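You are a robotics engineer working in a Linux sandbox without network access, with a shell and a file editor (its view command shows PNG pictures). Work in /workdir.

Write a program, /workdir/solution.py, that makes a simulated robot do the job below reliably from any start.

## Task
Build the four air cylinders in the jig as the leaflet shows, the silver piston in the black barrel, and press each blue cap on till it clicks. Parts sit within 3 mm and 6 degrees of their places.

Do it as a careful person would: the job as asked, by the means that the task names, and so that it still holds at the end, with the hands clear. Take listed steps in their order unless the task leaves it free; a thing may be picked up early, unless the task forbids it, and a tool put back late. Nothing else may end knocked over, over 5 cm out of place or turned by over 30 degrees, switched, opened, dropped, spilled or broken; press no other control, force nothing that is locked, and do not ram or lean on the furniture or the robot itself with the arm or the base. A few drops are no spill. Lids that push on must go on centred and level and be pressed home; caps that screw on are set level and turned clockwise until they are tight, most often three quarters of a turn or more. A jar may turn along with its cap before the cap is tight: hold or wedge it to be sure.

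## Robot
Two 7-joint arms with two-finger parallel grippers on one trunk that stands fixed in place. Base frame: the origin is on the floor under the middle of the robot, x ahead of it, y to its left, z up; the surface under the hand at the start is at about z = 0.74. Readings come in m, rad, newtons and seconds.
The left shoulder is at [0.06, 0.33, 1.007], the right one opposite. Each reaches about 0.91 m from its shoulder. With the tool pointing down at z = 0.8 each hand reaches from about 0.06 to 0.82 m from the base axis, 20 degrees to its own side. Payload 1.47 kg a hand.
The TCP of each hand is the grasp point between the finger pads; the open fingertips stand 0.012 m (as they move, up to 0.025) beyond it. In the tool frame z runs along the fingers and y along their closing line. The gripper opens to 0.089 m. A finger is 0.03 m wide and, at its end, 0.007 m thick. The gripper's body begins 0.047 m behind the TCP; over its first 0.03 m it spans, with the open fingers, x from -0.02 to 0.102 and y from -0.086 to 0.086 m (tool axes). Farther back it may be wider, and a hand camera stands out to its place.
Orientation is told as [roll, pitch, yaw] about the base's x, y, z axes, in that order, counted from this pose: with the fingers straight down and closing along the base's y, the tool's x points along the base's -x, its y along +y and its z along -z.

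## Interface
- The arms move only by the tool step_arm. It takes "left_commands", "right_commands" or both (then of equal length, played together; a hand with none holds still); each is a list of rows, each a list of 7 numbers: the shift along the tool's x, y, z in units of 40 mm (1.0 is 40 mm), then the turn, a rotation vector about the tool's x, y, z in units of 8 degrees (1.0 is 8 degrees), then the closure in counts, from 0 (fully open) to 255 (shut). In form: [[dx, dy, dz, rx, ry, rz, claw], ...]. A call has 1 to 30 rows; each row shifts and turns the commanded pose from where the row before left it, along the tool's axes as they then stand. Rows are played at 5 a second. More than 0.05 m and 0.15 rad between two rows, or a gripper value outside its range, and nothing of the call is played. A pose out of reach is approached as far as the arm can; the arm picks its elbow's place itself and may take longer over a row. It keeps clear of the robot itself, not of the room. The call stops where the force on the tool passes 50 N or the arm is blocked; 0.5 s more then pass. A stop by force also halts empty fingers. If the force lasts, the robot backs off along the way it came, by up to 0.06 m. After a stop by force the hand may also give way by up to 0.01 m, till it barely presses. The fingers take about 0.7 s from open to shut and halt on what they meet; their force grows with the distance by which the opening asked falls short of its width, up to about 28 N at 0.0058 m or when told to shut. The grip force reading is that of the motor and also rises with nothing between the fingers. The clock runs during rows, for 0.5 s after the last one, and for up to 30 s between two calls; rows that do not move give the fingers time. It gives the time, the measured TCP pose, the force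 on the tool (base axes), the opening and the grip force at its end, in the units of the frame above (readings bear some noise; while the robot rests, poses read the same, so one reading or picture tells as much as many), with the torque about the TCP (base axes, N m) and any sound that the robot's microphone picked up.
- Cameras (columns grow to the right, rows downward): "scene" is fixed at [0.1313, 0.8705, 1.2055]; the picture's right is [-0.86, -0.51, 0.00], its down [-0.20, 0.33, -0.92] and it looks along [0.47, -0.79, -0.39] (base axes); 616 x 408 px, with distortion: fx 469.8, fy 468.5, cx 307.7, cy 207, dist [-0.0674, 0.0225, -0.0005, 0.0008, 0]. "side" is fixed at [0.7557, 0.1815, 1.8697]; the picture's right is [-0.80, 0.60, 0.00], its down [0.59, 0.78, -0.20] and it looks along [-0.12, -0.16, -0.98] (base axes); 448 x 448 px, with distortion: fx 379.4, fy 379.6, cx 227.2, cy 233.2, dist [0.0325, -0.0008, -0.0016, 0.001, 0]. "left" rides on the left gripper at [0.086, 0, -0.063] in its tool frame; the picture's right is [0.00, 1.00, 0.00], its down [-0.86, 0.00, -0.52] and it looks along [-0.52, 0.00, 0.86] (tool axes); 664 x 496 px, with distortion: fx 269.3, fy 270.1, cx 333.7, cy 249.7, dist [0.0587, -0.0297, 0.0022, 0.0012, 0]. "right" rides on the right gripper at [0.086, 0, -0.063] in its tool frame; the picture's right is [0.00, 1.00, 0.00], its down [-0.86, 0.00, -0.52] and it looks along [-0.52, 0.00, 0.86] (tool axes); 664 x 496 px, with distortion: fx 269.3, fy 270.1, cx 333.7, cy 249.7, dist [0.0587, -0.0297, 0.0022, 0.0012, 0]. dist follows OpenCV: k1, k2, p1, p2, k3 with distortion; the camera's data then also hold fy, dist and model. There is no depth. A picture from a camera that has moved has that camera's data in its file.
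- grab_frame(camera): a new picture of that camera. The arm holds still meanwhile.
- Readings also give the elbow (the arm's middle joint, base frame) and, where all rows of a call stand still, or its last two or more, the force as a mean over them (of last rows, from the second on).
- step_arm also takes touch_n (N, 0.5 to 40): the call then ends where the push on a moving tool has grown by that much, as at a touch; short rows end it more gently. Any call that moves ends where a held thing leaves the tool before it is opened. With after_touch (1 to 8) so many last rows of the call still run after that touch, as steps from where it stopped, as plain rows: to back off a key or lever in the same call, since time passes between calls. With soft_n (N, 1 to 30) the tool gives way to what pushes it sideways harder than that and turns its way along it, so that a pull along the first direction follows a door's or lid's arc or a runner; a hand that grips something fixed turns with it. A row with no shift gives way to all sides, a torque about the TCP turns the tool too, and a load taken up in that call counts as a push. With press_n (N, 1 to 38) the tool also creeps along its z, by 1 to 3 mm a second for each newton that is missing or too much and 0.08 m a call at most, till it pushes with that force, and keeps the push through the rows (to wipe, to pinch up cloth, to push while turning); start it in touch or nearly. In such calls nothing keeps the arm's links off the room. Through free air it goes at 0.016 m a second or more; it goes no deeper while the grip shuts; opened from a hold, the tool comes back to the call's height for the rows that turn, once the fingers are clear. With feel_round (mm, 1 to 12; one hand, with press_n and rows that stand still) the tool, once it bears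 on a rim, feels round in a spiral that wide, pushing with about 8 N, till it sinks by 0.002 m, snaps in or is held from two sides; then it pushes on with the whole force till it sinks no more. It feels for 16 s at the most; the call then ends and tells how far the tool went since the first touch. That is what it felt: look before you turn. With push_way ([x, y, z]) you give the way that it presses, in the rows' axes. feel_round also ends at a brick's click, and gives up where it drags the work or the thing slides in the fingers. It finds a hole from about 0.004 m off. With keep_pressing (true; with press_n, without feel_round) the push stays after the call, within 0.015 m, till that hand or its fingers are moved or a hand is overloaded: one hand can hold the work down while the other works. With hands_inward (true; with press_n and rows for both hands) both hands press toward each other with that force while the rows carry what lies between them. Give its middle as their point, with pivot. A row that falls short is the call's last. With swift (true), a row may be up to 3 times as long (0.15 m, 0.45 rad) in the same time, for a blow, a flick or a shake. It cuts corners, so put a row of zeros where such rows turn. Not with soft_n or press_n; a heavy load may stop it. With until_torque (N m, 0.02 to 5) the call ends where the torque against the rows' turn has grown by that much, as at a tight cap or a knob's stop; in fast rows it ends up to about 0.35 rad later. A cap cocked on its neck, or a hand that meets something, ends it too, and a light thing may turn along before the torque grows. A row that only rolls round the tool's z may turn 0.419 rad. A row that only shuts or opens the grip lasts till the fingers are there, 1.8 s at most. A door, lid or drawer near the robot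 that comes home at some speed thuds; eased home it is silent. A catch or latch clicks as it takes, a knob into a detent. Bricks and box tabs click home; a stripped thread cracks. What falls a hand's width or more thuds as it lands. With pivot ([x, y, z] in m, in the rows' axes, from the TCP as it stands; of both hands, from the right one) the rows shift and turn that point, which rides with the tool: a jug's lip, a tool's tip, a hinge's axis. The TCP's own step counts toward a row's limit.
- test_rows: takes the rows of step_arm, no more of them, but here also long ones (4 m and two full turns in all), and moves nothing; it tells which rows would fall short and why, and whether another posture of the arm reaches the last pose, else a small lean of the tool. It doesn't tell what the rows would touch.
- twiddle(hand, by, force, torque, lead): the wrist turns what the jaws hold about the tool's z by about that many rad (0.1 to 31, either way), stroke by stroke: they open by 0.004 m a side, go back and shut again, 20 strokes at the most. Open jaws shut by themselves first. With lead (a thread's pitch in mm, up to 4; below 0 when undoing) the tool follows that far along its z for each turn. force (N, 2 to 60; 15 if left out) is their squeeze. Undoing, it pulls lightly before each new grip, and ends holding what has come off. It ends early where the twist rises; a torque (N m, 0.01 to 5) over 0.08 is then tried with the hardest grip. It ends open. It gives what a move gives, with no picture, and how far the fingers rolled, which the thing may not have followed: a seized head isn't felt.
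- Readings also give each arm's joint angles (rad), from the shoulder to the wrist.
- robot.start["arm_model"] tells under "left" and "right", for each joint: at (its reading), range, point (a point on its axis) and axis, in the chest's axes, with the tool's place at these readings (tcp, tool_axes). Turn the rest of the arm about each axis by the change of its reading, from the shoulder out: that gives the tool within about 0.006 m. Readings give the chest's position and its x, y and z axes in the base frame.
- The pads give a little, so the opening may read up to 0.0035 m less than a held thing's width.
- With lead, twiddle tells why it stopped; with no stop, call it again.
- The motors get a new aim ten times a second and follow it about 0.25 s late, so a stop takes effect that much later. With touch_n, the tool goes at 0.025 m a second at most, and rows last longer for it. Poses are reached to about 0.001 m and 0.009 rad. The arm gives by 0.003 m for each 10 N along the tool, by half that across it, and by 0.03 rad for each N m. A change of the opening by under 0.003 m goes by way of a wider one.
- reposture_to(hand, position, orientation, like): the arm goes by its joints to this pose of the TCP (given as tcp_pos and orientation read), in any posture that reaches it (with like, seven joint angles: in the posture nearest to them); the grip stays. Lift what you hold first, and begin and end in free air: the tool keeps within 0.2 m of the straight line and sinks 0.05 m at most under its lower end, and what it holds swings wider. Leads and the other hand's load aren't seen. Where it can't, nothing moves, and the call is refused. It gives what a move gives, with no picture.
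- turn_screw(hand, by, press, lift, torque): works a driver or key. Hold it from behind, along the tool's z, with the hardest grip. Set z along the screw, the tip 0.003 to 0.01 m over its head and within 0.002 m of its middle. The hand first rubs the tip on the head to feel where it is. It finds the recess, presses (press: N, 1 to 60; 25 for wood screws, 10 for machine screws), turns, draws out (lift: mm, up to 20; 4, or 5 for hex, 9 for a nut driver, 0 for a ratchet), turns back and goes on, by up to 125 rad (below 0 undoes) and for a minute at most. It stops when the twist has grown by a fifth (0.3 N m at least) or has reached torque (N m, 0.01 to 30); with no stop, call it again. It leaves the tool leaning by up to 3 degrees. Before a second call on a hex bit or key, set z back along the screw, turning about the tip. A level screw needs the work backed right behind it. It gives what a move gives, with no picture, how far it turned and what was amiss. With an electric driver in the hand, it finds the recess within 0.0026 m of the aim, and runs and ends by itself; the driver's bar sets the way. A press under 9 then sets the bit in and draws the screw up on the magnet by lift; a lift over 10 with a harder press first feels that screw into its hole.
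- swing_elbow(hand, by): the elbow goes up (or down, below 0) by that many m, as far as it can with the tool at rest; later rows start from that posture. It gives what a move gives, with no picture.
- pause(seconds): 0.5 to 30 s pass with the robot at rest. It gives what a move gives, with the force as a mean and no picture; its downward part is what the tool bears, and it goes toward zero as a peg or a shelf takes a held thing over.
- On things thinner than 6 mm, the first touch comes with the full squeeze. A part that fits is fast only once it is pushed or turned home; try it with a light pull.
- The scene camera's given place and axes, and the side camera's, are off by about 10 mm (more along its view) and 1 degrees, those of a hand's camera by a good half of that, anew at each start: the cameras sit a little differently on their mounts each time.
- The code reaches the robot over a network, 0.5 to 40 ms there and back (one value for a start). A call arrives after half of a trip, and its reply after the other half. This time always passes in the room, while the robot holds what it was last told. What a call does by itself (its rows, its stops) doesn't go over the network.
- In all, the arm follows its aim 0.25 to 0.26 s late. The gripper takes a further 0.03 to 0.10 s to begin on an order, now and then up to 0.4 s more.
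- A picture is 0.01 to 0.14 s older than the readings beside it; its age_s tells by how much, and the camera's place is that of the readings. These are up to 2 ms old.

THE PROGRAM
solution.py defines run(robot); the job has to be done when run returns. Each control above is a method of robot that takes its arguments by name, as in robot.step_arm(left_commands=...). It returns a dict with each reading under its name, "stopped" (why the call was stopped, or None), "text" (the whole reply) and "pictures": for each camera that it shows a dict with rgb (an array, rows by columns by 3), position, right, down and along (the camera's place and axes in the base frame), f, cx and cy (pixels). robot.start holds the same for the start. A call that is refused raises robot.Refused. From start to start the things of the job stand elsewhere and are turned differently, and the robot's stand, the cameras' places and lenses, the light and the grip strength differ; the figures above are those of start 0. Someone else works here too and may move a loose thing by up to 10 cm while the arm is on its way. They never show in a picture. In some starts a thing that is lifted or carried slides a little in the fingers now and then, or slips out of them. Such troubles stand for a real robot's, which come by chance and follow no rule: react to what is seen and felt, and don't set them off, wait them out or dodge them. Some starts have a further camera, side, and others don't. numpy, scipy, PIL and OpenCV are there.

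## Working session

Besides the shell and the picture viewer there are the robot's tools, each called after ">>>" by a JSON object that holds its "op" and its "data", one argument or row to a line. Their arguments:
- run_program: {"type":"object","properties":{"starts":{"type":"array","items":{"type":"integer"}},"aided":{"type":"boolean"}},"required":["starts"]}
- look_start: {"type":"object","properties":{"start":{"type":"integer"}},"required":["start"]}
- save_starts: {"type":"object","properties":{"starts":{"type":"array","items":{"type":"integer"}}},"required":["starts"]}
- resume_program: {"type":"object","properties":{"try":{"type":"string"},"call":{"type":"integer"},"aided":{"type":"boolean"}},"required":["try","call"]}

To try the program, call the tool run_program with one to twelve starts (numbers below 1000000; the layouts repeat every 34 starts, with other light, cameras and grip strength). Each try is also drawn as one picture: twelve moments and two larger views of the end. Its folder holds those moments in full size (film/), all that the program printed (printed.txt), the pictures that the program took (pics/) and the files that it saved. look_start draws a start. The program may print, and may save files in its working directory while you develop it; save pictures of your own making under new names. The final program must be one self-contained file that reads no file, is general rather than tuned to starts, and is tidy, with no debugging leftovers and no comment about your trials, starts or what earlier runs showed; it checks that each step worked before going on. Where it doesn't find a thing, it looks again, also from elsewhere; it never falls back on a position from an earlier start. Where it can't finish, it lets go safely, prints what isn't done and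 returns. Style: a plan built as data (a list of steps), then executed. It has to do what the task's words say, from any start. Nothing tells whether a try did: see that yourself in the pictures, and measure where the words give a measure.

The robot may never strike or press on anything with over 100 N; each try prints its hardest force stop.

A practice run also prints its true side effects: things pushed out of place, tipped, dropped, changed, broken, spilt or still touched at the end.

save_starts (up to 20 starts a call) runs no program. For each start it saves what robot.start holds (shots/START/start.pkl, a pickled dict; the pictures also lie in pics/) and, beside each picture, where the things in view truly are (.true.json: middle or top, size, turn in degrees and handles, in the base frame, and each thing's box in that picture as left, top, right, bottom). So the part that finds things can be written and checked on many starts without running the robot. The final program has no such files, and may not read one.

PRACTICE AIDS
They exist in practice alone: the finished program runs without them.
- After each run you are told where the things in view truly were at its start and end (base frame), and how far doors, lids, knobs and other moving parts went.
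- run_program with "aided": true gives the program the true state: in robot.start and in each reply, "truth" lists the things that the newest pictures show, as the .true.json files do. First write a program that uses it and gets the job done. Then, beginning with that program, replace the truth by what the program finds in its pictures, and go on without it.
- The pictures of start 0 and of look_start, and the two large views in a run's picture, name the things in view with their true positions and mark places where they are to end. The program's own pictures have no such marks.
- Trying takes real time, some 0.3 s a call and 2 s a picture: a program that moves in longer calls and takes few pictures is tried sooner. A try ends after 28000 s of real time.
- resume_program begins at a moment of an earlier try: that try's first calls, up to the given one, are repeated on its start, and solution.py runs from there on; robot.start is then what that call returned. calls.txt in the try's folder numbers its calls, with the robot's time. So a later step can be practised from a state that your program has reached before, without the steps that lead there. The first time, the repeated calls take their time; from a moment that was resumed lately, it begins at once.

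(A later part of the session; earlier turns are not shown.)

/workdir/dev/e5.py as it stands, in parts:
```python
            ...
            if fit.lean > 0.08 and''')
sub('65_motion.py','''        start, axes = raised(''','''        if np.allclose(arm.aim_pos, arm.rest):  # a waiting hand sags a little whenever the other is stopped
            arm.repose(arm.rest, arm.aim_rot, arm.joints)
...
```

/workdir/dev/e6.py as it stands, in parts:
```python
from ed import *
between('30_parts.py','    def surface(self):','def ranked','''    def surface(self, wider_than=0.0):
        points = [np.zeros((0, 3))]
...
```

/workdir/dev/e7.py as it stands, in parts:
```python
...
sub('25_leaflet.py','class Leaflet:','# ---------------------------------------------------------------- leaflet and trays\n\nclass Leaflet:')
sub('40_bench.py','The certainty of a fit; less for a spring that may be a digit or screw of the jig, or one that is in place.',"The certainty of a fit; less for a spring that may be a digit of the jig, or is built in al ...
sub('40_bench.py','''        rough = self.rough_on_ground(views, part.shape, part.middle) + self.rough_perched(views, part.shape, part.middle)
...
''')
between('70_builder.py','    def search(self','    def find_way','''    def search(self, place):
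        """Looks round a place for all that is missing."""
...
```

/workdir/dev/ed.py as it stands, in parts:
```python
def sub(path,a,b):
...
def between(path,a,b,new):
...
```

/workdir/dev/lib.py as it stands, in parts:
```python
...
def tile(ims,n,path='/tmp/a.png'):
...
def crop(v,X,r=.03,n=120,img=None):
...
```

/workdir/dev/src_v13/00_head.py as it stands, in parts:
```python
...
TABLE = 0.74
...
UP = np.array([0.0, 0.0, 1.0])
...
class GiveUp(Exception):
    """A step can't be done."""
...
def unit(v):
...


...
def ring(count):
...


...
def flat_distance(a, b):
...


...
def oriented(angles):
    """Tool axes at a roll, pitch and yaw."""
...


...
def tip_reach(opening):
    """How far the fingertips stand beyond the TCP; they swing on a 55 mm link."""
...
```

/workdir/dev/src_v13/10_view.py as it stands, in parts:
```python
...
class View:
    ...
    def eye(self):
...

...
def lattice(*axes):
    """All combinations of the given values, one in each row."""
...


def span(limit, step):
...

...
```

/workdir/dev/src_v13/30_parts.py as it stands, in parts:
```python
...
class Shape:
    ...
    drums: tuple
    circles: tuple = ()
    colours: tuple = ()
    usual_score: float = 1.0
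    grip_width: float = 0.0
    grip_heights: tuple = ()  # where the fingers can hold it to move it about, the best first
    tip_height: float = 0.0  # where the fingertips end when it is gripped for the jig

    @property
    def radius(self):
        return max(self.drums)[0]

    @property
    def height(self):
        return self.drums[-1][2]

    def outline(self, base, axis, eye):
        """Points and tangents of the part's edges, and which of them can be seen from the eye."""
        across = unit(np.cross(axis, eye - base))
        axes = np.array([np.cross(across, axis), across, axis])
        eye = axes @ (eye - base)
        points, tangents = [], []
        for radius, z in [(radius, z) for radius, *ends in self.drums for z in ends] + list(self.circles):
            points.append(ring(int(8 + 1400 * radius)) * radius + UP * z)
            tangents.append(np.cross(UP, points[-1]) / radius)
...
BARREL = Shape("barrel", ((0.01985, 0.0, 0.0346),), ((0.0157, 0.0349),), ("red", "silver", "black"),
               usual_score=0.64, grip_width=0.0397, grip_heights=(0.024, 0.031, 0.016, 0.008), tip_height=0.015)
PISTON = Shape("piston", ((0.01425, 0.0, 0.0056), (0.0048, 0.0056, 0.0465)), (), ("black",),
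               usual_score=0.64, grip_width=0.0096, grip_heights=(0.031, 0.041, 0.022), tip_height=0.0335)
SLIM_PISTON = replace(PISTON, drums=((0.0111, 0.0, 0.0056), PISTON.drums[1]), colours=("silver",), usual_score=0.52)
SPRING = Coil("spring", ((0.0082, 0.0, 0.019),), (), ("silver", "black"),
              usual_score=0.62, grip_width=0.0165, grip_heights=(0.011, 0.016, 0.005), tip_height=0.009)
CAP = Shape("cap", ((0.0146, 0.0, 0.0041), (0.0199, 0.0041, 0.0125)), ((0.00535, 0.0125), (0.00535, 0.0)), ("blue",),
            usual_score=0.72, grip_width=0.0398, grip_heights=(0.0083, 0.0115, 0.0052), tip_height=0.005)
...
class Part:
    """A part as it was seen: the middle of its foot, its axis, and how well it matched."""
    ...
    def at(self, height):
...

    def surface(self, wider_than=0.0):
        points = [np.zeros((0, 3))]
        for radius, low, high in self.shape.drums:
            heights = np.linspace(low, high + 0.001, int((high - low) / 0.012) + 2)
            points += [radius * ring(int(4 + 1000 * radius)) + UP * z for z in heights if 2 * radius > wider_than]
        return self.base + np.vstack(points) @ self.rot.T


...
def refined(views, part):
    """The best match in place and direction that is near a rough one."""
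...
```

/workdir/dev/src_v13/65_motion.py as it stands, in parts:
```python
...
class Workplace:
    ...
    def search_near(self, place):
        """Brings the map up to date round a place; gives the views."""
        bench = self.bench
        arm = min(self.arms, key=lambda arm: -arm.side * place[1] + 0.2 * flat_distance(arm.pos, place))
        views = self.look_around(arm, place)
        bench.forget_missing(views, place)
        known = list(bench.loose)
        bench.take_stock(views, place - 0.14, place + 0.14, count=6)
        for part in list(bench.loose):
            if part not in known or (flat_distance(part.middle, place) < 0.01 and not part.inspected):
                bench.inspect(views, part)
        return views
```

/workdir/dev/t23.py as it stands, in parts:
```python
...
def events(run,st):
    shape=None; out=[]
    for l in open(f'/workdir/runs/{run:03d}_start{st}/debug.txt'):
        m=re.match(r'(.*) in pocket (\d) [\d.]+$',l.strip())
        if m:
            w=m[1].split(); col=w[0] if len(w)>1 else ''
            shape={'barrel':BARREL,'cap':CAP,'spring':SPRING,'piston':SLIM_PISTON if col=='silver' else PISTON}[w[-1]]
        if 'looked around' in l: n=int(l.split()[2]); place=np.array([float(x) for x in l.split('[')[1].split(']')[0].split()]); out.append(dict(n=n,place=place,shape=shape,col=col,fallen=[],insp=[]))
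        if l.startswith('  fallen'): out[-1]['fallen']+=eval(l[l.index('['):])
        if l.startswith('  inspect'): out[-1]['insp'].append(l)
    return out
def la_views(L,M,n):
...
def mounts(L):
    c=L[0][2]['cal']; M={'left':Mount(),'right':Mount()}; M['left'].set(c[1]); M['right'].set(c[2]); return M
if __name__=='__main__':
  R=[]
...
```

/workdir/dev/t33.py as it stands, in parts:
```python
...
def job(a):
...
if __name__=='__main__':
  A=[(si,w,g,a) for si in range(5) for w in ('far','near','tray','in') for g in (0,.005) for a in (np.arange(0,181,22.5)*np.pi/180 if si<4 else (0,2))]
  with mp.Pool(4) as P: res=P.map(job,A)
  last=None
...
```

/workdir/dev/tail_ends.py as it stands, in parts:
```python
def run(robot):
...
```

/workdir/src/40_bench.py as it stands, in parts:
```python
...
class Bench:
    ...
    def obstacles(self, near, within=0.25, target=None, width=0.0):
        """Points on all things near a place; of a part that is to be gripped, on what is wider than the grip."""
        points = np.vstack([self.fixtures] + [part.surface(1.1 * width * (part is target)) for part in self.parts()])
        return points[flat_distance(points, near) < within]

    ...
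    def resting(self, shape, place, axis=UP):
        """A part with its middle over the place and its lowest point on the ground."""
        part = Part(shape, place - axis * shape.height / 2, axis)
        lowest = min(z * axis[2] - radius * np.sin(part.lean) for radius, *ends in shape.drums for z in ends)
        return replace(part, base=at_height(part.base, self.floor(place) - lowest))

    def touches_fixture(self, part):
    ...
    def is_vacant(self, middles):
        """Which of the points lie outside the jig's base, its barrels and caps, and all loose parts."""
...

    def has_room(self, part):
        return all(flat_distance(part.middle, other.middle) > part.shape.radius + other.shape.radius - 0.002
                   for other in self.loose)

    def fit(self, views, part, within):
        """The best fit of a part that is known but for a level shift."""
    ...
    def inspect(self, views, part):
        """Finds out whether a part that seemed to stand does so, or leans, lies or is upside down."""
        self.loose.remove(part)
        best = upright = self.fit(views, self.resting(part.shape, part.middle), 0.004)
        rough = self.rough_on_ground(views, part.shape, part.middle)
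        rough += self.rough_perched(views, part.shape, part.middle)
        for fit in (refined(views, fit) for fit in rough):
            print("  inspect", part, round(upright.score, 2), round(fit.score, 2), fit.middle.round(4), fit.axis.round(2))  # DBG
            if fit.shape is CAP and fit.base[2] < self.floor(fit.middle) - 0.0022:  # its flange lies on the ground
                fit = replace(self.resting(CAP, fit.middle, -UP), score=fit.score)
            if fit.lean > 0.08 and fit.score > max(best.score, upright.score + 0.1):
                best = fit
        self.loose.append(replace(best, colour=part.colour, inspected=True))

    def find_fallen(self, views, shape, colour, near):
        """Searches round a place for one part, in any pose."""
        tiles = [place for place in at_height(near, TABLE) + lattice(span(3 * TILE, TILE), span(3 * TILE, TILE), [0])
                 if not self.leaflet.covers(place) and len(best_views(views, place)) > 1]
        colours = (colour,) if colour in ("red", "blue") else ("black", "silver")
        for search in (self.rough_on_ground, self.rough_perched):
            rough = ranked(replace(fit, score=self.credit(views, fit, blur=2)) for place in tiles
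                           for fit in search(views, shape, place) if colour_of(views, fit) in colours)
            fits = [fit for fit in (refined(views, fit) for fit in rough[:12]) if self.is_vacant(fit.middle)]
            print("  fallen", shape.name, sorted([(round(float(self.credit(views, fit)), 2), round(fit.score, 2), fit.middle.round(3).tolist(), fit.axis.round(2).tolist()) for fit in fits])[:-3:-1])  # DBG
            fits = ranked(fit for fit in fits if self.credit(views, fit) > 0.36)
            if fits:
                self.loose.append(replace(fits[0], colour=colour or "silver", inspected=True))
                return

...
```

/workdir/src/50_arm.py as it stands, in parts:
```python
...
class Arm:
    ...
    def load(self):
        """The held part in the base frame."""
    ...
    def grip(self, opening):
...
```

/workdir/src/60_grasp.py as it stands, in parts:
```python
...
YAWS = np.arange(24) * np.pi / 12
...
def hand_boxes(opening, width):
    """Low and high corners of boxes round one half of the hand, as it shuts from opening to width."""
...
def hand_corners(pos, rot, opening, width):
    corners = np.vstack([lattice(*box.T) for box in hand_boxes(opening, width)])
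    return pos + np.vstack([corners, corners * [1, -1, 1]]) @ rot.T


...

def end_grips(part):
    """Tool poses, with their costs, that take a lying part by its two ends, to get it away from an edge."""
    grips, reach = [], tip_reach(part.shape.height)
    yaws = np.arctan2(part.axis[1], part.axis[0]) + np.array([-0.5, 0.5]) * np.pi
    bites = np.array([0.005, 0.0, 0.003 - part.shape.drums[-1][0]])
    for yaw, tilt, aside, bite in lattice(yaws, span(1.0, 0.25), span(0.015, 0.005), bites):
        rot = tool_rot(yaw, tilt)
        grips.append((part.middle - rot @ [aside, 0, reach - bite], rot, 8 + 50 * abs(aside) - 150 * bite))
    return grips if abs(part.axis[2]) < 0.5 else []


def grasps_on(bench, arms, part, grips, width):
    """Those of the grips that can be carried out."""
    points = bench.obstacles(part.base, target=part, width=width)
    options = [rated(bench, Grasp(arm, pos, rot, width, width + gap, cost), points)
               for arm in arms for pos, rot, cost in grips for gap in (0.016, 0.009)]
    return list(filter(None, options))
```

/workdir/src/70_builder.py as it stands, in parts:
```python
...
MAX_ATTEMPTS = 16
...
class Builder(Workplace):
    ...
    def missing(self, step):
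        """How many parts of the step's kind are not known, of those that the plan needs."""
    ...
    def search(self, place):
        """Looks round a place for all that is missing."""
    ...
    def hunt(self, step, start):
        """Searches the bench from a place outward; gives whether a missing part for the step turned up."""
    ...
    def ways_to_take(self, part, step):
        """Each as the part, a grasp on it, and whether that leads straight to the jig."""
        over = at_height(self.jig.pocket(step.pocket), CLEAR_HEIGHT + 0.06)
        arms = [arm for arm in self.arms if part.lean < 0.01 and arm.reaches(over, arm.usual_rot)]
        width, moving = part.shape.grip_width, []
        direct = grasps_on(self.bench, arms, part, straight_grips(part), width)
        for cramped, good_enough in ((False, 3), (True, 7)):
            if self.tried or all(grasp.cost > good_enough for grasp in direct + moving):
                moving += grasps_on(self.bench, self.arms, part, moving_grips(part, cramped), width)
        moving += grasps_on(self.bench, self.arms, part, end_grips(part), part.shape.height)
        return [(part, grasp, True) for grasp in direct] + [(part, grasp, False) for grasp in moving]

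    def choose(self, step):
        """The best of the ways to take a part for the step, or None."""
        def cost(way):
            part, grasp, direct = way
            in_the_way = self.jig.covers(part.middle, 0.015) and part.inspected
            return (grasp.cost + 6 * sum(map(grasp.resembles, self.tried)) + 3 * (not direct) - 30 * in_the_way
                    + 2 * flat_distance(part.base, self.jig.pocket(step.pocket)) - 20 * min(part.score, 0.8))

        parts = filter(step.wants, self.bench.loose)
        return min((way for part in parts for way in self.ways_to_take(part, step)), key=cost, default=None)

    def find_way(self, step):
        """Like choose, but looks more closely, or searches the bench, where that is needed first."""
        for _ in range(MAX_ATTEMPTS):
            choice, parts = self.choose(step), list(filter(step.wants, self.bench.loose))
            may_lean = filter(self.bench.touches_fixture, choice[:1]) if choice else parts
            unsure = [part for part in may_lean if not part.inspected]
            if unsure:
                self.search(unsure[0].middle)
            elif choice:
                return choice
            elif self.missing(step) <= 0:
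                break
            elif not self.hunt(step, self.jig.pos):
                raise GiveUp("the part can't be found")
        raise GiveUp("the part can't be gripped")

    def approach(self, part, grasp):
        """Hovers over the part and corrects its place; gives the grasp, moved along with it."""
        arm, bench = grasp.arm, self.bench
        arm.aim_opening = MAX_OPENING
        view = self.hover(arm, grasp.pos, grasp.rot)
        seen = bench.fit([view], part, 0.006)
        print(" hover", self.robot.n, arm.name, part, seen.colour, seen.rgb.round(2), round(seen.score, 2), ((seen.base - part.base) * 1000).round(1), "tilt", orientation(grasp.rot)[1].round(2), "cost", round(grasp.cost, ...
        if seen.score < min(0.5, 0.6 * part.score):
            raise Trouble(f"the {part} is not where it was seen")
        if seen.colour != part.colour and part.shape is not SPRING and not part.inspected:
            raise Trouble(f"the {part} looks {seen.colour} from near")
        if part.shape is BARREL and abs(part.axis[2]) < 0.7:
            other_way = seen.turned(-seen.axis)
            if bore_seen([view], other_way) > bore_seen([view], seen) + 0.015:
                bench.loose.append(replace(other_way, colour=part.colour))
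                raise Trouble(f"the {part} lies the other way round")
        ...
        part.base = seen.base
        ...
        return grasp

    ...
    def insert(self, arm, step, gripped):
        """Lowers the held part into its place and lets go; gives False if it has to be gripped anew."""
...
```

```bash
top -bn1 | head -15; cat /tmp/bash_jobs.1000/6a1889d97237/std*
```

```text
top - 23:34:37 up  8:08,  0 users,  load average: 3.54, 3.35, 2.01
Tasks: 86 total, 3 running, 83 sleep, 0 d-sleep, 0 stopped, 0 zombie
%Cpu(s):100.0 us,  0.0 sy,  0.0 ni,  0.0 id,  0.0 wa,  0.0 hi,  0.0 si,  0.0 st 
MiB Mem :   3984.8 total,   3142.8 free,    851.9 used,    226.1 buff/cache     
MiB Swap:      0.0 total,      0.0 free,      0.0 used.   3132.9 avail Mem 

  PID USER      PR  NI    VIRT    RES    SHR S  %CPU  %MEM     TIME+ COMMAND
19273 agent     20   0  910296 401020  14616 R  99.2   9.8   4:49.33 python3.13
19276 agent     20   0  910296 400996  14616 R  99.2   9.8   4:49.01 python3.13
    1 root      10 -10   66864  14412  10040 S   0.0   0.4   2:32.44 process_a+
    2 root      20   0       0      0      0 S   0.0   0.0   0:00.01 kthreadd
    3 root      20   0       0      0      0 S   0.0   0.0   0:00.00 pool_work+
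    4 root       0 -20       0      0      0 I   0.0   0.0   0:00.00 kworker/R+
    5 root       0 -20       0      0      0 I   0.0   0.0   0:00.00 kworker/R+
    6 root       0 -20       0      0      0 I   0.0   0.0   0:00.00 kworker/R+
2
```

```bash
kill -- -$(cat /tmp/bash_jobs.1000/6a1889d97237/pid); cd /workdir/dev; cat > /tmp/t.py <<'E'
import sys; sys.path.insert(0,'/workdir/dev')
from t33 import *
for a in [(0,'far',0,1.57),(3,'far',0,1.57),(3,'tray',0,1.57)]:
    t=time.time(); print(job(a),time.time()-t)
import cProfile; cProfile.run("job((3,'far',0,1.57))",sort='tottime')
E
timeout 500 python3 /tmp/t.py | head -30
```

```text
((0, 'far', 0, 1.57), np.float64(10.109767311543632), None) 7.923657655715942
((3, 'far', 0, 1.57), None, np.float64(9.177073992551783)) 4.9377782344818115
((3, 'tray', 0, 1.57), None, np.float64(9.126102291266868)) 2.2013463973999023
         9675500 function calls in 7.571 seconds

   Ordered by: internal time

   ncalls  tottime  percall  cumtime  percall filename:lineno(function)
   123282    0.967    0.000    0.967    0.000 {method 'reduce' of 'numpy.ufunc' objects}
   274271    0.961    0.000    1.460    0.000 _stride_tricks_impl.py:340(_broadcast_to)
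    26524    0.461    0.000    1.720    0.000 00_head.py:123(orientation)
    91424    0.403    0.000    2.581    0.000 _function_base_impl.py:5134(meshgrid)
    26524    0.364    0.000    0.744    0.000 numeric.py:2373(isclose)
     1372    0.333    0.000    1.226    0.001 60_grasp.py:25(hand_room)
    91610    0.318    0.000    0.380    0.000 shape_base.py:380(stack)
    13060    0.244    0.000    3.800    0.000 60_grasp.py:20(hand_corners)
    91424    0.224    0.000    1.828    0.000 _stride_tricks_impl.py:481(broadcast_arrays)
    35804    0.221    0.000    0.362    0.000 50_arm.py:57(slack)
    91424    0.197    0.000    3.282    0.000 10_view.py:137(lattice)
   274272    0.163    0.000    0.260    0.000 {built-in method builtins.any}
   365750    0.137    0.000    0.137    0.000 {method 'reshape' of 'numpy.ndarray' objects}
   562982    0.127    0.000    0.127    0.000 {built-in method numpy.array}
   274271    0.118    0.000    0.118    0.000 {method 'copy' of 'numpy.ndarray' objects}
   106096    0.113    0.000    0.307    0.000 fromnumeric.py:89(_wrapreduction_any_all)
    37181    0.111    0.000    0.396    0.000 _linalg.py:2623(norm)
    91424    0.101    0.000    0.110    0.000 _stride_tricks_impl.py:413(_broadcast_shape)
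  1097084    0.096    0.000    0.096    0.000 _stride_tricks_impl.py:345(<genexpr>)
   365695    0.081    0.000    0.199    0.000 _function_base_impl.py:5280(<genexpr>)
   746479    0.070    0.000    0.070    0.000 {built-in method numpy.asanyarray}
    26524    0.068    0.000    0.150    0.000 _linalg.py:2380(det)
```

```bash
cd /workdir && cat > /tmp/e.py <<'E'
import sys; sys.path.insert(0,'/workdir/dev')
from ed import *
sub('60_grasp.py','''    corners = np.vstack([lattice(*box.T) for box in hand_boxes(opening, width)])
''','''    corners = hand_boxes(opening, width)[:, list(np.ndindex(2, 2, 2)), [0, 1, 2]].reshape(-1, 3)
''')
E
python3 /tmp/e.py; cd dev; python3 -c "
from lib import *
a=hand_corners(0*UP,np.eye(3),.03,.02); b=np.vstack([lattice(*box.T) for box in hand_boxes(.03,.02)]); print(a.shape,np.allclose(a[:56],b))"
sed -i 's/  with mp.Pool(4) as P: res=P.map(job,A)/  res=map(job,[a for a in A if str(a[0]) in sys.argv[1]])/; s/for g in (0,.005)/for g in (0,)/' t33.py
export OMP_NUM_THREADS=1; (timeout 560 python3 -u t33.py 034 > /tmp/o1 & timeout 560 python3 -u t33.py 12 > /tmp/o2; wait); cat /tmp/o1 /tmp/o2
```

```text
(112, 3) True

barrel far       0  5/--   6/--   7/--   9/--  10/--   9/--   7/--   6/--   6/--  
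barrel near      0  3/--   4/--   4/--   5/--   7/--   7/--   7/--   6/--   6/--  
barrel tray      0  5/--   6/--   6/--   7/--  10/--   8/--   7/--   5/--   4/--  
barrel in        0  3/--   3/--   4/--   5/--   5/--   6/--   6/--   4/--   6/--  
spring far       0  7/--   8/--  --/17  --/13  --/ 9  --/12  --/17   9/--   8/--  
spring near      0  7/24   8/17  --/16  --/13  --/ 9  --/12  --/16   9/17   8/23  
spring tray      0  7/16   8/16  16/16  --/10  --/ 9  --/10  14/16   7/17   5/16  
spring in        0  5/10   6/10   8/10  16/10  --/ 8  16/10  10/10   6/10   7/10  
cap    far       0  2/--  19/--  
cap    near      0  2/--  18/--  
cap    tray      0  1/--  18/--  
cap    in        0  1/--  16/--  
piston far       0  8/--   8/--   8/26  10/ 9  --/ 8  --/--  --/--  20/--   9/--  
piston near      0  7/24   7/31   7/23   9/ 9  --/ 8  --/--  17/--  17/--  10/24  
piston tray      0  8/26   8/--   8/17   9/12  --/ 9  --/16  24/--  10/--   8/26  
piston in        0  6/11   7/11   7/10   8/ 8  14/ 8  15/11  14/11   9/11   8/11  
piston far       0  7/--   7/--   7/--  10/10  --/ 8  --/--  --/--  19/--  11/--  
piston near      0  6/--   6/--   6/--   9/10  --/ 8  --/--  --/--  18/--  11/--  
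piston tray      0  7/--   7/--   7/--  10/12  --/10  --/15  20/--  13/--   7/--  
piston in        0  6/13   6/13   7/13   8/ 9  25/ 8  18/13  14/13  13/13   8/13  
```

```bash
cd /workdir && cat > /tmp/e.py <<'E'
import sys; sys.path.insert(0,'/workdir/dev')
from ed import *
g='60_grasp.py'
between(g,'def end_grips(','def grasps_on(','''def face_grips(part):
    """Tool poses, with their costs, that take a lying part by its flat faces, to get it away from an edge."""
    (radius, low, high), grips = max(part.shape.drums), []
    for roll, yaw in lattice([-np.pi / 2, np.pi / 2], YAWS):
        rot = part.rot @ oriented([roll, 0.0, yaw])
        for aside, bite in lattice(span(0.015, 0.005), (0.004, 0.007, 0.012)) if rot[2, 2] < -0.42 else []:
            pos = part.at((low + high) / 2) - rot @ [aside, 0, tip_reach(high - low) + radius - bite]
            grips.append((pos, rot, 11 + 100 * abs(aside) - 250 * bite))
    return grips


''')
p='30_parts.py'
sub(p,'''    @property
    def height(self):
''','''    @property
    def thickness(self):
        """From face to face of the widest drum."""
        _, low, high = max(self.drums)
        return high - low

    @property
    def height(self):
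''')
between(p,'    def surface(self, wider_than','        return self.base + np.vstack(points)','''    def surface(self, grip=0.0):
        """Points on the part; with a grip's width, only on what may be in the way of that grip."""
        points = [np.zeros((0, 3))]
        for radius, low, high in self.shape.drums:
            if 2 * radius > 1.1 * grip and not np.isclose(high - low, grip):
                heights = np.linspace(low, high + 0.001, int((high - low) / 0.012) + 2)
                points += [radius * ring(int(4 + 1000 * radius)) + UP * z for z in heights]
''')
sub('40_bench.py','part.surface(1.1 * width * (part is target))','part.surface(width * (part is target))')
sub('40_bench.py','of a part that is to be gripped, on what is wider than the grip.','of a part that is to be gripped, on what the fingers must clear.')
sub('70_builder.py','end_grips(part), part.shape.height','face_grips(part), part.shape.thickness')
E
python3 /tmp/e.py; cd dev; sed -i 's/shape.height/shape.thickness/g' t33.py
export OMP_NUM_THREADS=1; (timeout 560 python3 -u t33.py 034 > /tmp/o1 & timeout 560 python3 -u t33.py 12 > /tmp/o2; wait); cat /tmp/o1 /tmp/o2
```

```text
barrel far       0  5/12   6/10   7/ 9   9/ 9  10/ 8   9/ 8   7/ 9   6/ 9   6/11  
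barrel near      0  3/ 8   4/ 8   4/ 8   5/ 8   7/ 8   7/ 8   7/ 8   6/ 8   6/ 8  
barrel tray      0  5/ 8   6/ 8   6/ 8   7/ 8  10/ 8   8/ 8   7/ 8   5/ 8   4/ 8  
barrel in        0  3/ 8   3/ 8   4/ 8   5/ 8   5/ 8   6/ 8   6/ 8   4/ 8   6/ 8  
spring far       0  7/--   8/--  --/33  --/14  --/10  --/13  --/--   9/--   8/--  
spring near      0  7/--   8/--  --/29  --/14  --/10  --/13  --/28   9/33   8/--  
spring tray      0  7/24   8/24  16/28  --/12  --/10  --/11  14/28   7/25   5/24  
spring in        0  5/12   6/12   8/12  16/12  --/10  16/11  10/12   6/12   7/12  
cap    far       0  2/--  19/--  
cap    near      0  2/--  18/--  
cap    tray      0  1/--  18/--  
cap    in        0  1/--  16/--  
piston far       0  8/12   8/12   8/12  10/12  --/12  --/12  --/12  20/12   9/12  
piston near      0  7/12   7/12   7/12   9/12  --/12  --/12  17/12  17/12  10/12  
piston tray      0  8/12   8/12   8/12   9/12  --/12  --/12  24/12  10/12   8/12  
piston in        0  6/12   7/12   7/12   8/12  14/12  15/12  14/12   9/12   8/12  
piston far       0  7/--   7/17   7/15  10/15  --/14  --/14  --/14  19/14  11/14  
piston near      0  6/14   6/14   6/14   9/14  --/14  --/14  --/14  18/14  11/14  
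piston tray      0  7/14   7/14   7/14  10/14  --/14  --/14  20/14  13/14   7/14  
piston in        0  6/14   6/14   7/14   8/14  25/14  18/14  14/14  13/14   8/14  
```

```bash
cd /workdir && cat > /tmp/e.py <<'E'
import sys; sys.path.insert(0,'/workdir/dev')
from ed import *
sub('60_grasp.py','(0.004, 0.007, 0.012)','(0.003, 0.007, 0.012)')
b='70_builder.py'
sub(b,'''    def choose(self, step):
        """The best of the ways to take a part for the step, or None."""''','''    def choose(self, step, parts):
        """The best of the ways to take one of the parts, or None."""''')
sub(b,'''        parts = filter(step.wants, self.bench.loose)
        return min((way''','''        return min((way''')
between(b,'    def find_way(','    def approach(','''    def way_to_make_room(self, step, parts):
        """A way to move the nearest neighbour of parts that the hands can't get at."""
        def gap(other):
            return min(flat_distance(other.middle, part.middle) for part in parts)

        for other in sorted(self.bench.loose, key=gap):
            choice = self.choose(step, [other]) if 0 < gap(other) < 0.08 else None
            if choice:
                return other, choice[1], False
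        raise GiveUp("the part can't be gripped")

    def find_way(self, step):
        """The next way to take for the step; it looks more closely, or searches the bench, where that is needed."""
        looked_at = np.zeros((0, 3))
        for _ in range(MAX_ATTEMPTS):
            parts = list(filter(step.wants, self.bench.loose))
            choice = self.choose(step, parts)
            if choice and (choice[0].inspected or not self.bench.touches_fixture(choice[0])):
                return choice
            unsure = [part for part in (choice[:1] if choice else parts)
                      if all(flat_distance(looked_at, part.middle) > 0.015)]
            if unsure:
                looked_at = np.vstack([looked_at, unsure[0].middle])
                self.search(unsure[0].middle)
            elif choice or self.missing(step) <= 0 or not self.hunt(step, self.jig.pos):
                break
        if not parts:
            raise GiveUp("the part can't be found")
        return choice or self.way_to_make_room(step, parts)

''')
sub('65_motion.py','(flat_distance(part.middle, place) < 0.01 and not part.inspected):','flat_distance(part.middle, place) < 0.01:')
n='40_bench.py'
sub(n,'''    def has_room(self, part):''','''    def is_possible(self, fit):
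        return self.is_vacant(fit.middle) and fit.surface()[:, 2].min() > TABLE - 0.005

    def has_room(self, part):''')
sub(n,'''            if fit.lean > 0.08 and fit.score > max(best.score, upright.score + 0.1):''','''            if fit.lean > 0.08 and fit.score > max(best.score + 0.03, upright.score + 0.1) and self.is_possible(fit):''')
sub(n,'''            fits = [fit for fit in (refined(views, fit) for fit in rough[:12]) if self.is_vacant(fit.middle)]''','''            fits = list(filter(self.is_possible, (refined(views, fit) for fit in rough[:12])))''')
E
python3 /tmp/e.py; grep -h -E '^  (inspect|fallen)' runs/01[0-3]_*/debug.txt | wc -l
cat > /tmp/t.py <<'E'
import sys; sys.path.insert(0,'/workdir/dev')
from lib import *
import re
S={'barrel':BARREL,'cap':CAP,'spring':SPRING}
out=[]
for f in sorted(glob.glob('/workdir/runs/01[1-3]_*/debug.txt')):
    grp=[]
    for l in list(open(f))+['']:
        if l.startswith('  inspect'):
            w=l.split(); sh=S.get(w[2]) or (SLIM_PISTON if w[1]=='silver' else PISTON)
            m,a=[np.array([float(x) for x in s.split()]) for s in re.findall(r'\[(.*?)\]',l)]; a=unit(a)
            p=Part(sh,m-a*sh.height/2,a,float(w[4])); grp.append((p,float(w[3])))
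        elif grp:
            p,u=max(grp,key=lambda g:g[0].score); grp=[]
            if p.lean>.08 and p.score>u+.1: out.append((round((p.surface()[:,2].min()-TABLE)*1000,1),p.shape.name,p.score,p.axis.round(2).tolist(),f[14:25]))
for o in sorted(out)[:14]: print(o)
print(len(out))
E
python3 /tmp/t.py
```

```text
1010
(np.float64(-7.0), 'spring', 1.14, [-0.58, -0.43, 0.69], '012_start12')
(np.float64(-6.7), 'spring', 0.8, [-0.4, -0.6, 0.69], '013_start64')
(np.float64(-6.2), 'spring', 1.08, [0.15, 0.89, 0.43], '011_start33')
(np.float64(-5.4), 'spring', 1.26, [-0.02, -0.9, 0.43], '012_start26')
(np.float64(-4.8), 'spring', 1.24, [0.26, -0.93, 0.27], '011_start25')
(np.float64(-4.6), 'spring', 1.32, [-0.26, -0.85, 0.46], '012_start26')
(np.float64(-4.2), 'spring', 1.18, [-0.32, 0.94, -0.1], '011_start33')
(np.float64(-3.4), 'barrel', 0.97, [0.03, 0.0, -1.0], '011_start28')
(np.float64(-3.3), 'barrel', 0.97, [0.0, -0.03, -1.0], '011_start28')
(np.float64(-3.1), 'spring', 1.25, [-0.23, -0.97, 0.1], '011_start25')
(np.float64(-2.8), 'barrel', 0.93, [0.0, 0.0, -1.0], '011_start28')
(np.float64(-2.7), 'barrel', 0.91, [0.0, 0.0, -1.0], '011_start28')
(np.float64(-2.7), 'spring', 1.28, [-0.1, -0.99, 0.1], '012_start26')
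(np.float64(-2.7), 'spring', 1.3, [0.04, 0.97, 0.23], '011_start25')
44
```

```bash
cd /workdir && cat > dev/t34.py <<'E'
from t23 import *
from t20 import bench_of
def cases():
  for f in sorted(glob.glob('/workdir/runs/01[0-3]_*/debug.txt')):
    run,st=int(f[14:17]),int(f[23:].split('/')[0]); grp=[]; n=0; lines=list(open(f))+['']
    for i,l in enumerate(lines):
        if 'looked around' in l: n=int(l.split()[2])
        if l.startswith('  inspect') and 'spring' in l:
            w=l.split(); m,a=[np.array([float(x) for x in s.split()]) for s in re.findall(r'\[(.*?)\]',l)]; a=unit(a)
            grp.append((Part(SPRING,m-a*.0095,a,float(w[4])),float(w[3])))
        elif grp:
            p,u=max(grp,key=lambda g:g[0].score); grp=[]
            yield run,st,n,p,u
        if l.startswith('  fallen spring'):
            F=eval(l[l.index('['):])
            if F and len(F[0])==4 and F[0][0]>.36:
                a=unit(np.array(F[0][3])); yield run,st,n,Part(SPRING,F[0][2]-a*.0095,a,F[0][1]),0
if __name__=='__main__':
  import os
  C=[]; last=None
  for run,st,n,p,u in cases():
    if run<11 or not os.path.exists(f'/workdir/runs/{run:03d}_start{st}/log.pkl'): continue
    if last!=(run,st): L=load(run,st,[]); M=mounts(L); last=(run,st)
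    V=la_views(L,M,n); ims=[]
    for v in V:
        im,A=crop(v,p.middle,.025,90); 
        ims.append(im)
    im=np.hstack(ims); cv2.putText(im,f'{len(C)}',(2,12),0,.45,(255,255,0)); print(len(C),run,st,n,u,p.score,p.middle,p.axis.round(2)); C.append(im)
  tile(C,5)
E
cd dev; python3 t34.py
```

```text
0 11 20 183 0 0.91 [ 0.56  -0.049  0.771] [-0.5  -0.59  0.63]
1 11 20 204 0 1.13 [ 0.56  -0.049  0.769] [-0.76 -0.58  0.3 ]
2 11 20 241 1.35 1.36 [ 0.365  -0.0503  0.7495] [0.   0.03 1.  ]
3 11 22 238 1.24 1.24 [ 0.5619 -0.3786  0.7538] [-0.03 -0.03  1.  ]
4 11 24 301 0 1.0 [ 0.552 -0.096  0.797] [-0.42  0.69  0.59]
5 11 24 328 1.01 1.44 [ 0.3682 -0.0231  0.7475] [ 0.28 -0.96  0.07]
6 11 24 359 0.81 1.12 [ 0.3519 -0.0079  0.7475] [-0.79  0.61 -0.03]
7 11 24 392 1.37 1.37 [ 0.3673 -0.0196  0.7495] [0. 0. 1.]
8 11 25 324 0.9 1.21 [0.5432 0.0388 0.7468] [0.91 0.38 0.17]
9 11 25 355 0.92 1.25 [ 0.4195 -0.0081  0.7457] [-0.23 -0.97  0.1 ]
10 11 25 386 0.88 1.24 [0.4121 0.0182 0.7454] [ 0.26 -0.93  0.27]
11 11 25 413 0.91 1.22 [ 0.4206 -0.0216  0.7468] [-0.32  0.95  0.03]
12 11 25 444 0.97 1.3 [ 0.4162 -0.0425  0.7472] [0.04 0.97 0.23]
13 11 25 471 1.25 1.26 [ 0.4171 -0.0217  0.7488] [ 0.03 -0.03  1.  ]
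14 11 28 573 0 0.83 [ 0.597 -0.024  0.77 ] [0.03 0.   1.  ]
15 11 28 606 1.24 1.26 [ 0.3683 -0.0143  0.7491] [-0.03 -0.1   0.99]
16 11 30 267 1.02 1.49 [0.4768 0.0144 0.7464] [-0.81 -0.58  0.  ]
17 11 30 300 0.89 1.13 [ 0.3441 -0.0003  0.7468] [-0.85  0.51  0.1 ]
18 11 30 331 1.43 1.45 [ 0.3688 -0.0233  0.7485] [0.   0.03 1.  ]
19 11 33 261 0.94 1.08 [ 0.472  -0.1391  0.745 ] [0.15 0.89 0.43]
20 11 33 288 0.86 1.18 [0.3739 0.0092 0.7447] [-0.32  0.94 -0.1 ]
21 11 33 319 1.36 1.37 [0.3647 0.0232 0.7498] [-0.03 -0.07  1.  ]
22 12 12 172 0.84 1.14 [ 0.6394 -0.0121  0.7453] [-0.58 -0.43  0.69]
23 12 12 199 1.15 1.17 [0.3678 0.1069 0.7502] [0.07 0.07 1.  ]
24 12 16 199 0.79 1.12 [0.4162 0.0719 0.7475] [0.94 0.35 0.  ]
25 12 16 234 0.69 0.99 [0.3516 0.0875 0.7464] [-0.81 -0.58  0.1 ]
26 12 16 261 1.3 1.3 [0.3678 0.1139 0.7498] [ 0.07 -0.03  1.  ]
27 12 23 238 0.7 1.01 [ 0.4627 -0.145   0.7486] [0.97 0.22 0.07]
28 12 23 265 1.16 1.17 [ 0.3681 -0.0217  0.7498] [0.07 0.03 1.  ]
29 12 26 321 0.8 1.1 [0.2317 0.1923 0.7475] [ 0.66 -0.75  0.1 ]
30 12 26 348 0.94 1.32 [0.3775 0.0092 0.7468] [-0.26 -0.85  0.46]
31 12 26 369 0.87 1.28 [0.3745 0.1002 0.7461] [-0.1  -0.99  0.1 ]
32 12 26 396 0.89 1.26 [0.372  0.0234 0.7475] [-0.77 -0.63  0.07]
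33 12 26 423 0.94 1.26 [0.37   0.0022 0.7458] [-0.02 -0.9   0.43]
34 12 26 450 1.35 1.36 [ 0.371  -0.0085  0.7495] [0.   0.07 1.  ]
35 12 27 260 0.72 1.06 [ 0.5499 -0.1968  0.7623] [0.55 0.47 0.69]
36 12 27 287 1.03 1.39 [ 0.365  -0.0033  0.7475] [-0.55 -0.83  0.07]
37 12 27 318 0 0.77 [0.359 0.017 0.746] [-0.18  0.92  0.36]
38 12 27 349 1.4 1.41 [ 0.3648 -0.0068  0.7498] [-0.03  0.03  1.  ]
39 12 29 306 0.84 1.32 [ 0.3849 -0.0631  0.7472] [0.97 0.23 0.07]
40 12 29 331 0.99 1.34 [ 0.4031 -0.0443  0.7475] [-0.75 -0.66  0.03]
41 12 29 360 1.12 1.12 [ 0.418  -0.0298  0.7502] [0.03 0.   1.  ]
42 12 3 242 0.72 1.14 [ 0.3825 -0.0447  0.7478] [ 0.99 -0.06  0.14]
43 12 3 269 0.81 1.15 [ 0.4219 -0.0237  0.7465] [ 0.15 -0.98  0.1 ]
44 12 3 300 1.45 1.46 [0.4174 0.0032 0.7495] [-0.03 -0.03  1.  ]
45 12 4 104 0.82 1.27 [ 0.523  -0.1962  0.7542] [-0.75  0.32  0.58]
46 12 4 189 0.95 1.38 [ 0.4778 -0.1108  0.7468] [0.91 0.38 0.14]
47 12 4 220 0.92 1.29 [0.387  0.0207 0.7468] [ 0.77 -0.63  0.1 ]
48 12 4 245 1.22 1.23 [0.3651 0.0392 0.7495] [0.03 0.   1.  ]
49 13 64 317 0.92 0.93 [ 0.4755 -0.2031  0.7488] [-0.    0.03  1.  ]
50 13 64 361 0.55 0.8 [ 0.623  -0.1088  0.7456] [-0.4  -0.6   0.69]
```

View /tmp/a.png

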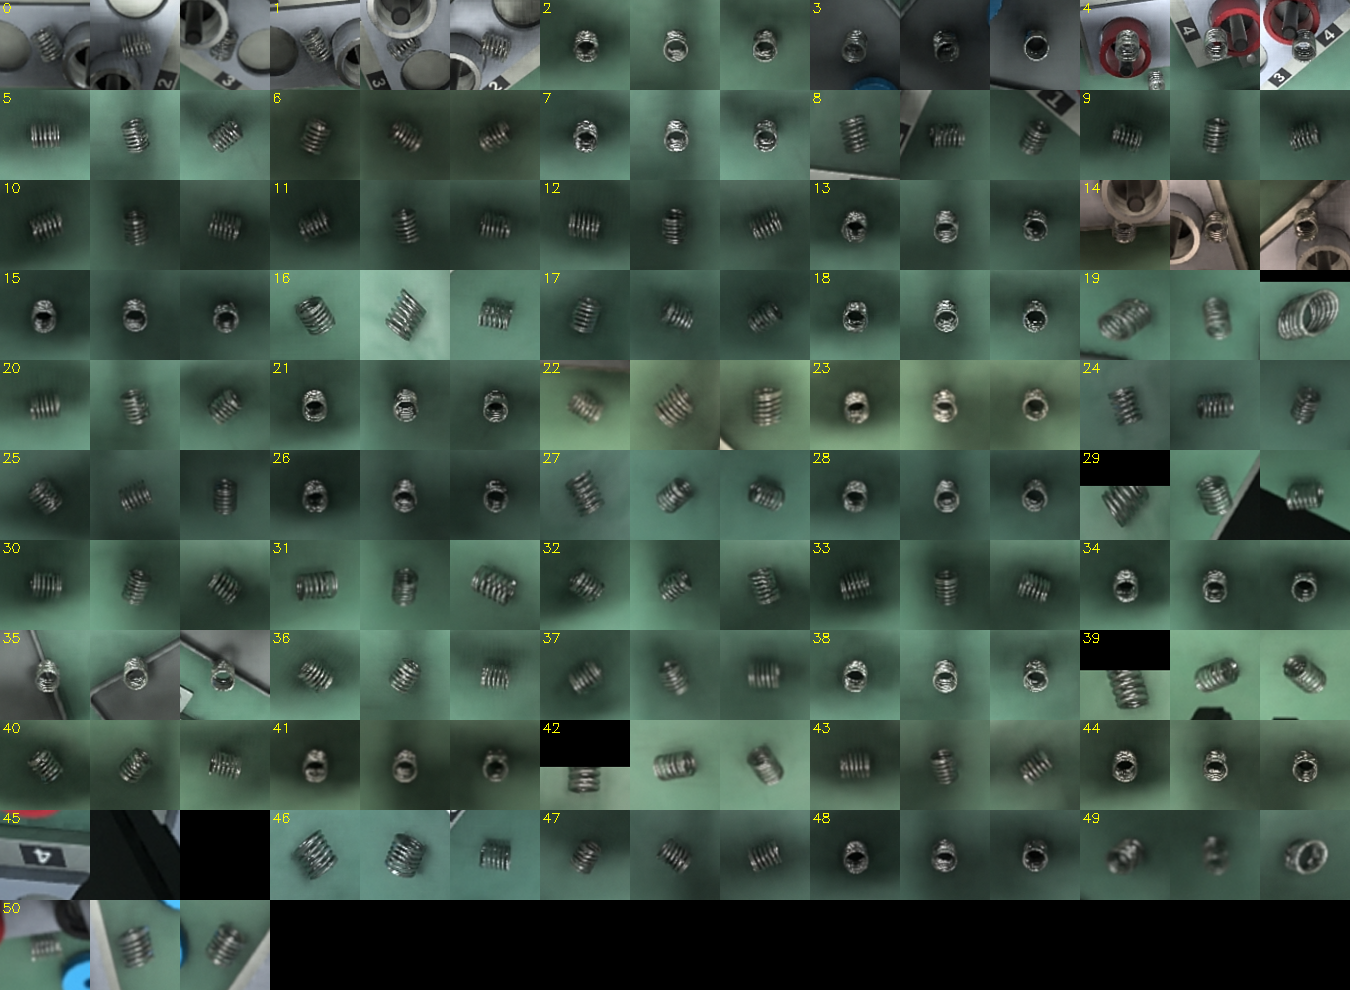

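```bash
cd /workdir && sed -n '/^spring in pocket/,/^blue cap/p' runs/011_start25/debug.txt | grep -v -E 'inspect|doubt|found' | cut -c1-170 | head -60; cat dev/t13.py
```

```text
spring in pocket 1 759.0
 hover 294 right silver spring black [0.27 0.34 0.29] 1.1 [0.7 0.4 0. ] tilt 0.0 cost 0.4
  gripped [0.3 0.2 0.2] 0.0168 [ 0.1 -0.1 -0.4]
INJECT jig [0.595 0.049 0.752] 304
spring in pocket 1: dropped
  at 304 [0.595  0.0488 0.8495] 0.0 
  seated 308 0.28 black [1.  0.4 5. ]
  seated 310 0.21 black [1.  0.4 5. ]
  looked around 324 [0.595 0.048 0.825]
 hover 333 right silver spring silver [1.36 1.42 1.36] 1.34 [-2.  -0.7  0. ] tilt 0.09 cost 8.2
  gripped [ 0.3 -0.1  0.1] 0.017 [ 0.  -0.5  1. ]
  set down 341 [-0.3  0.9 -1.3] [0.   0.48 0.88]
  looked around 355 [ 0.418 -0.014  0.75 ]
 hover 364 left silver spring silver [1.23 1.29 1.22] 1.31 [0.7 3.  0. ] tilt -0.47 cost 4.3
  gripped [-0.5 -0.1 -0.4] 0.0169 [ 0.   0.1 -0.2]
  set down 372 [-0.2 -0.4 -1.2] [ 0.02 -0.1   1.  ]
  looked around 386 [ 0.418 -0.015  0.75 ]
 hover 391 left silver spring silver [1.45 1.49 1.43] 1.43 [-0.4  2.4  0. ] tilt -0.3 cost 3.7
  gripped [ 0.4 -0.1 -0.1] 0.0171 [-0.3  0.6  0.3]
  set down 399 [ 0. -0. -1.] [ 0.03 -0.1   0.99]
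  looked around 413 [ 0.418 -0.015  0.75 ]
 hover 422 right silver spring silver [1.08 1.14 1.08] 1.41 [ 0.6 -1.6  0. ] tilt -0.29 cost 3.5
  gripped [-0.1 -0.2  0.1] 0.017 [ 0.6 -0.5  0. ]
  set down 430 [-0.5  0.7 -1.1] [-0.    0.12  0.99]
  looked around 444 [ 0.417 -0.014  0.75 ]
 hover 449 right silver spring silver [1.15 1.21 1.16] 1.4 [-0.4 -1.   0. ] tilt 0.04 cost 3.5
  gripped [0.3 0.4 0.2] 0.0174 [-0.1 -0.7  0.2]
  set down 457 [-0.3  0.1 -1.2] [-0.    0.24  0.97]
  looked around 471 [ 0.418 -0.015  0.75 ]
 hover 480 left black spring black [0.16 0.25 0.2 ] 1.25 [0.  0.4 0. ] tilt 0.0 cost 0.4
  gripped [-0.2  0.1  0.3] 0.0163 [0.5 0.3 0.2]
  in hand 487 0 0.0163
  down 489 7 [ 0.   0.2 -0.3] [-0.3 -0.2 -0.2] 
  seated 493 1.09 black [1.  0.4 5. ]
spring in pocket 2 1211.4
spring in pocket 3 1211.4
spring in pocket 4 1211.4
blue cap in pocket 1 1211.4
from lib import *
run,st,a,b=map(int,sys.argv[1:5])
L=load(run,st,[])
for i in range(a,min(b+1,len(L))):
    n,kw,r=L[i]
    if n=='grab_frame': print(i,n,kw); continue
    h=kw.get('hand') or ('left' if 'left_commands' in kw else 'right')
    print(i,n,h,len(kw.get(h+'_commands',[])),{k:v for k,v in kw.items() if k.endswith('_n')},r.get('clock'),np.array(r.get(h+'_tcp_pos',0)),np.array(r.get(h+'_orientation',0)).round(2),np.array(r.get(h+'_joint angles',0)).round(2),r.get(h+'_ft_force'),r.get(h+'_width'),(r.get('stopped') or '')[:40],r.get('heard',''),r.get('refused',''))
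```

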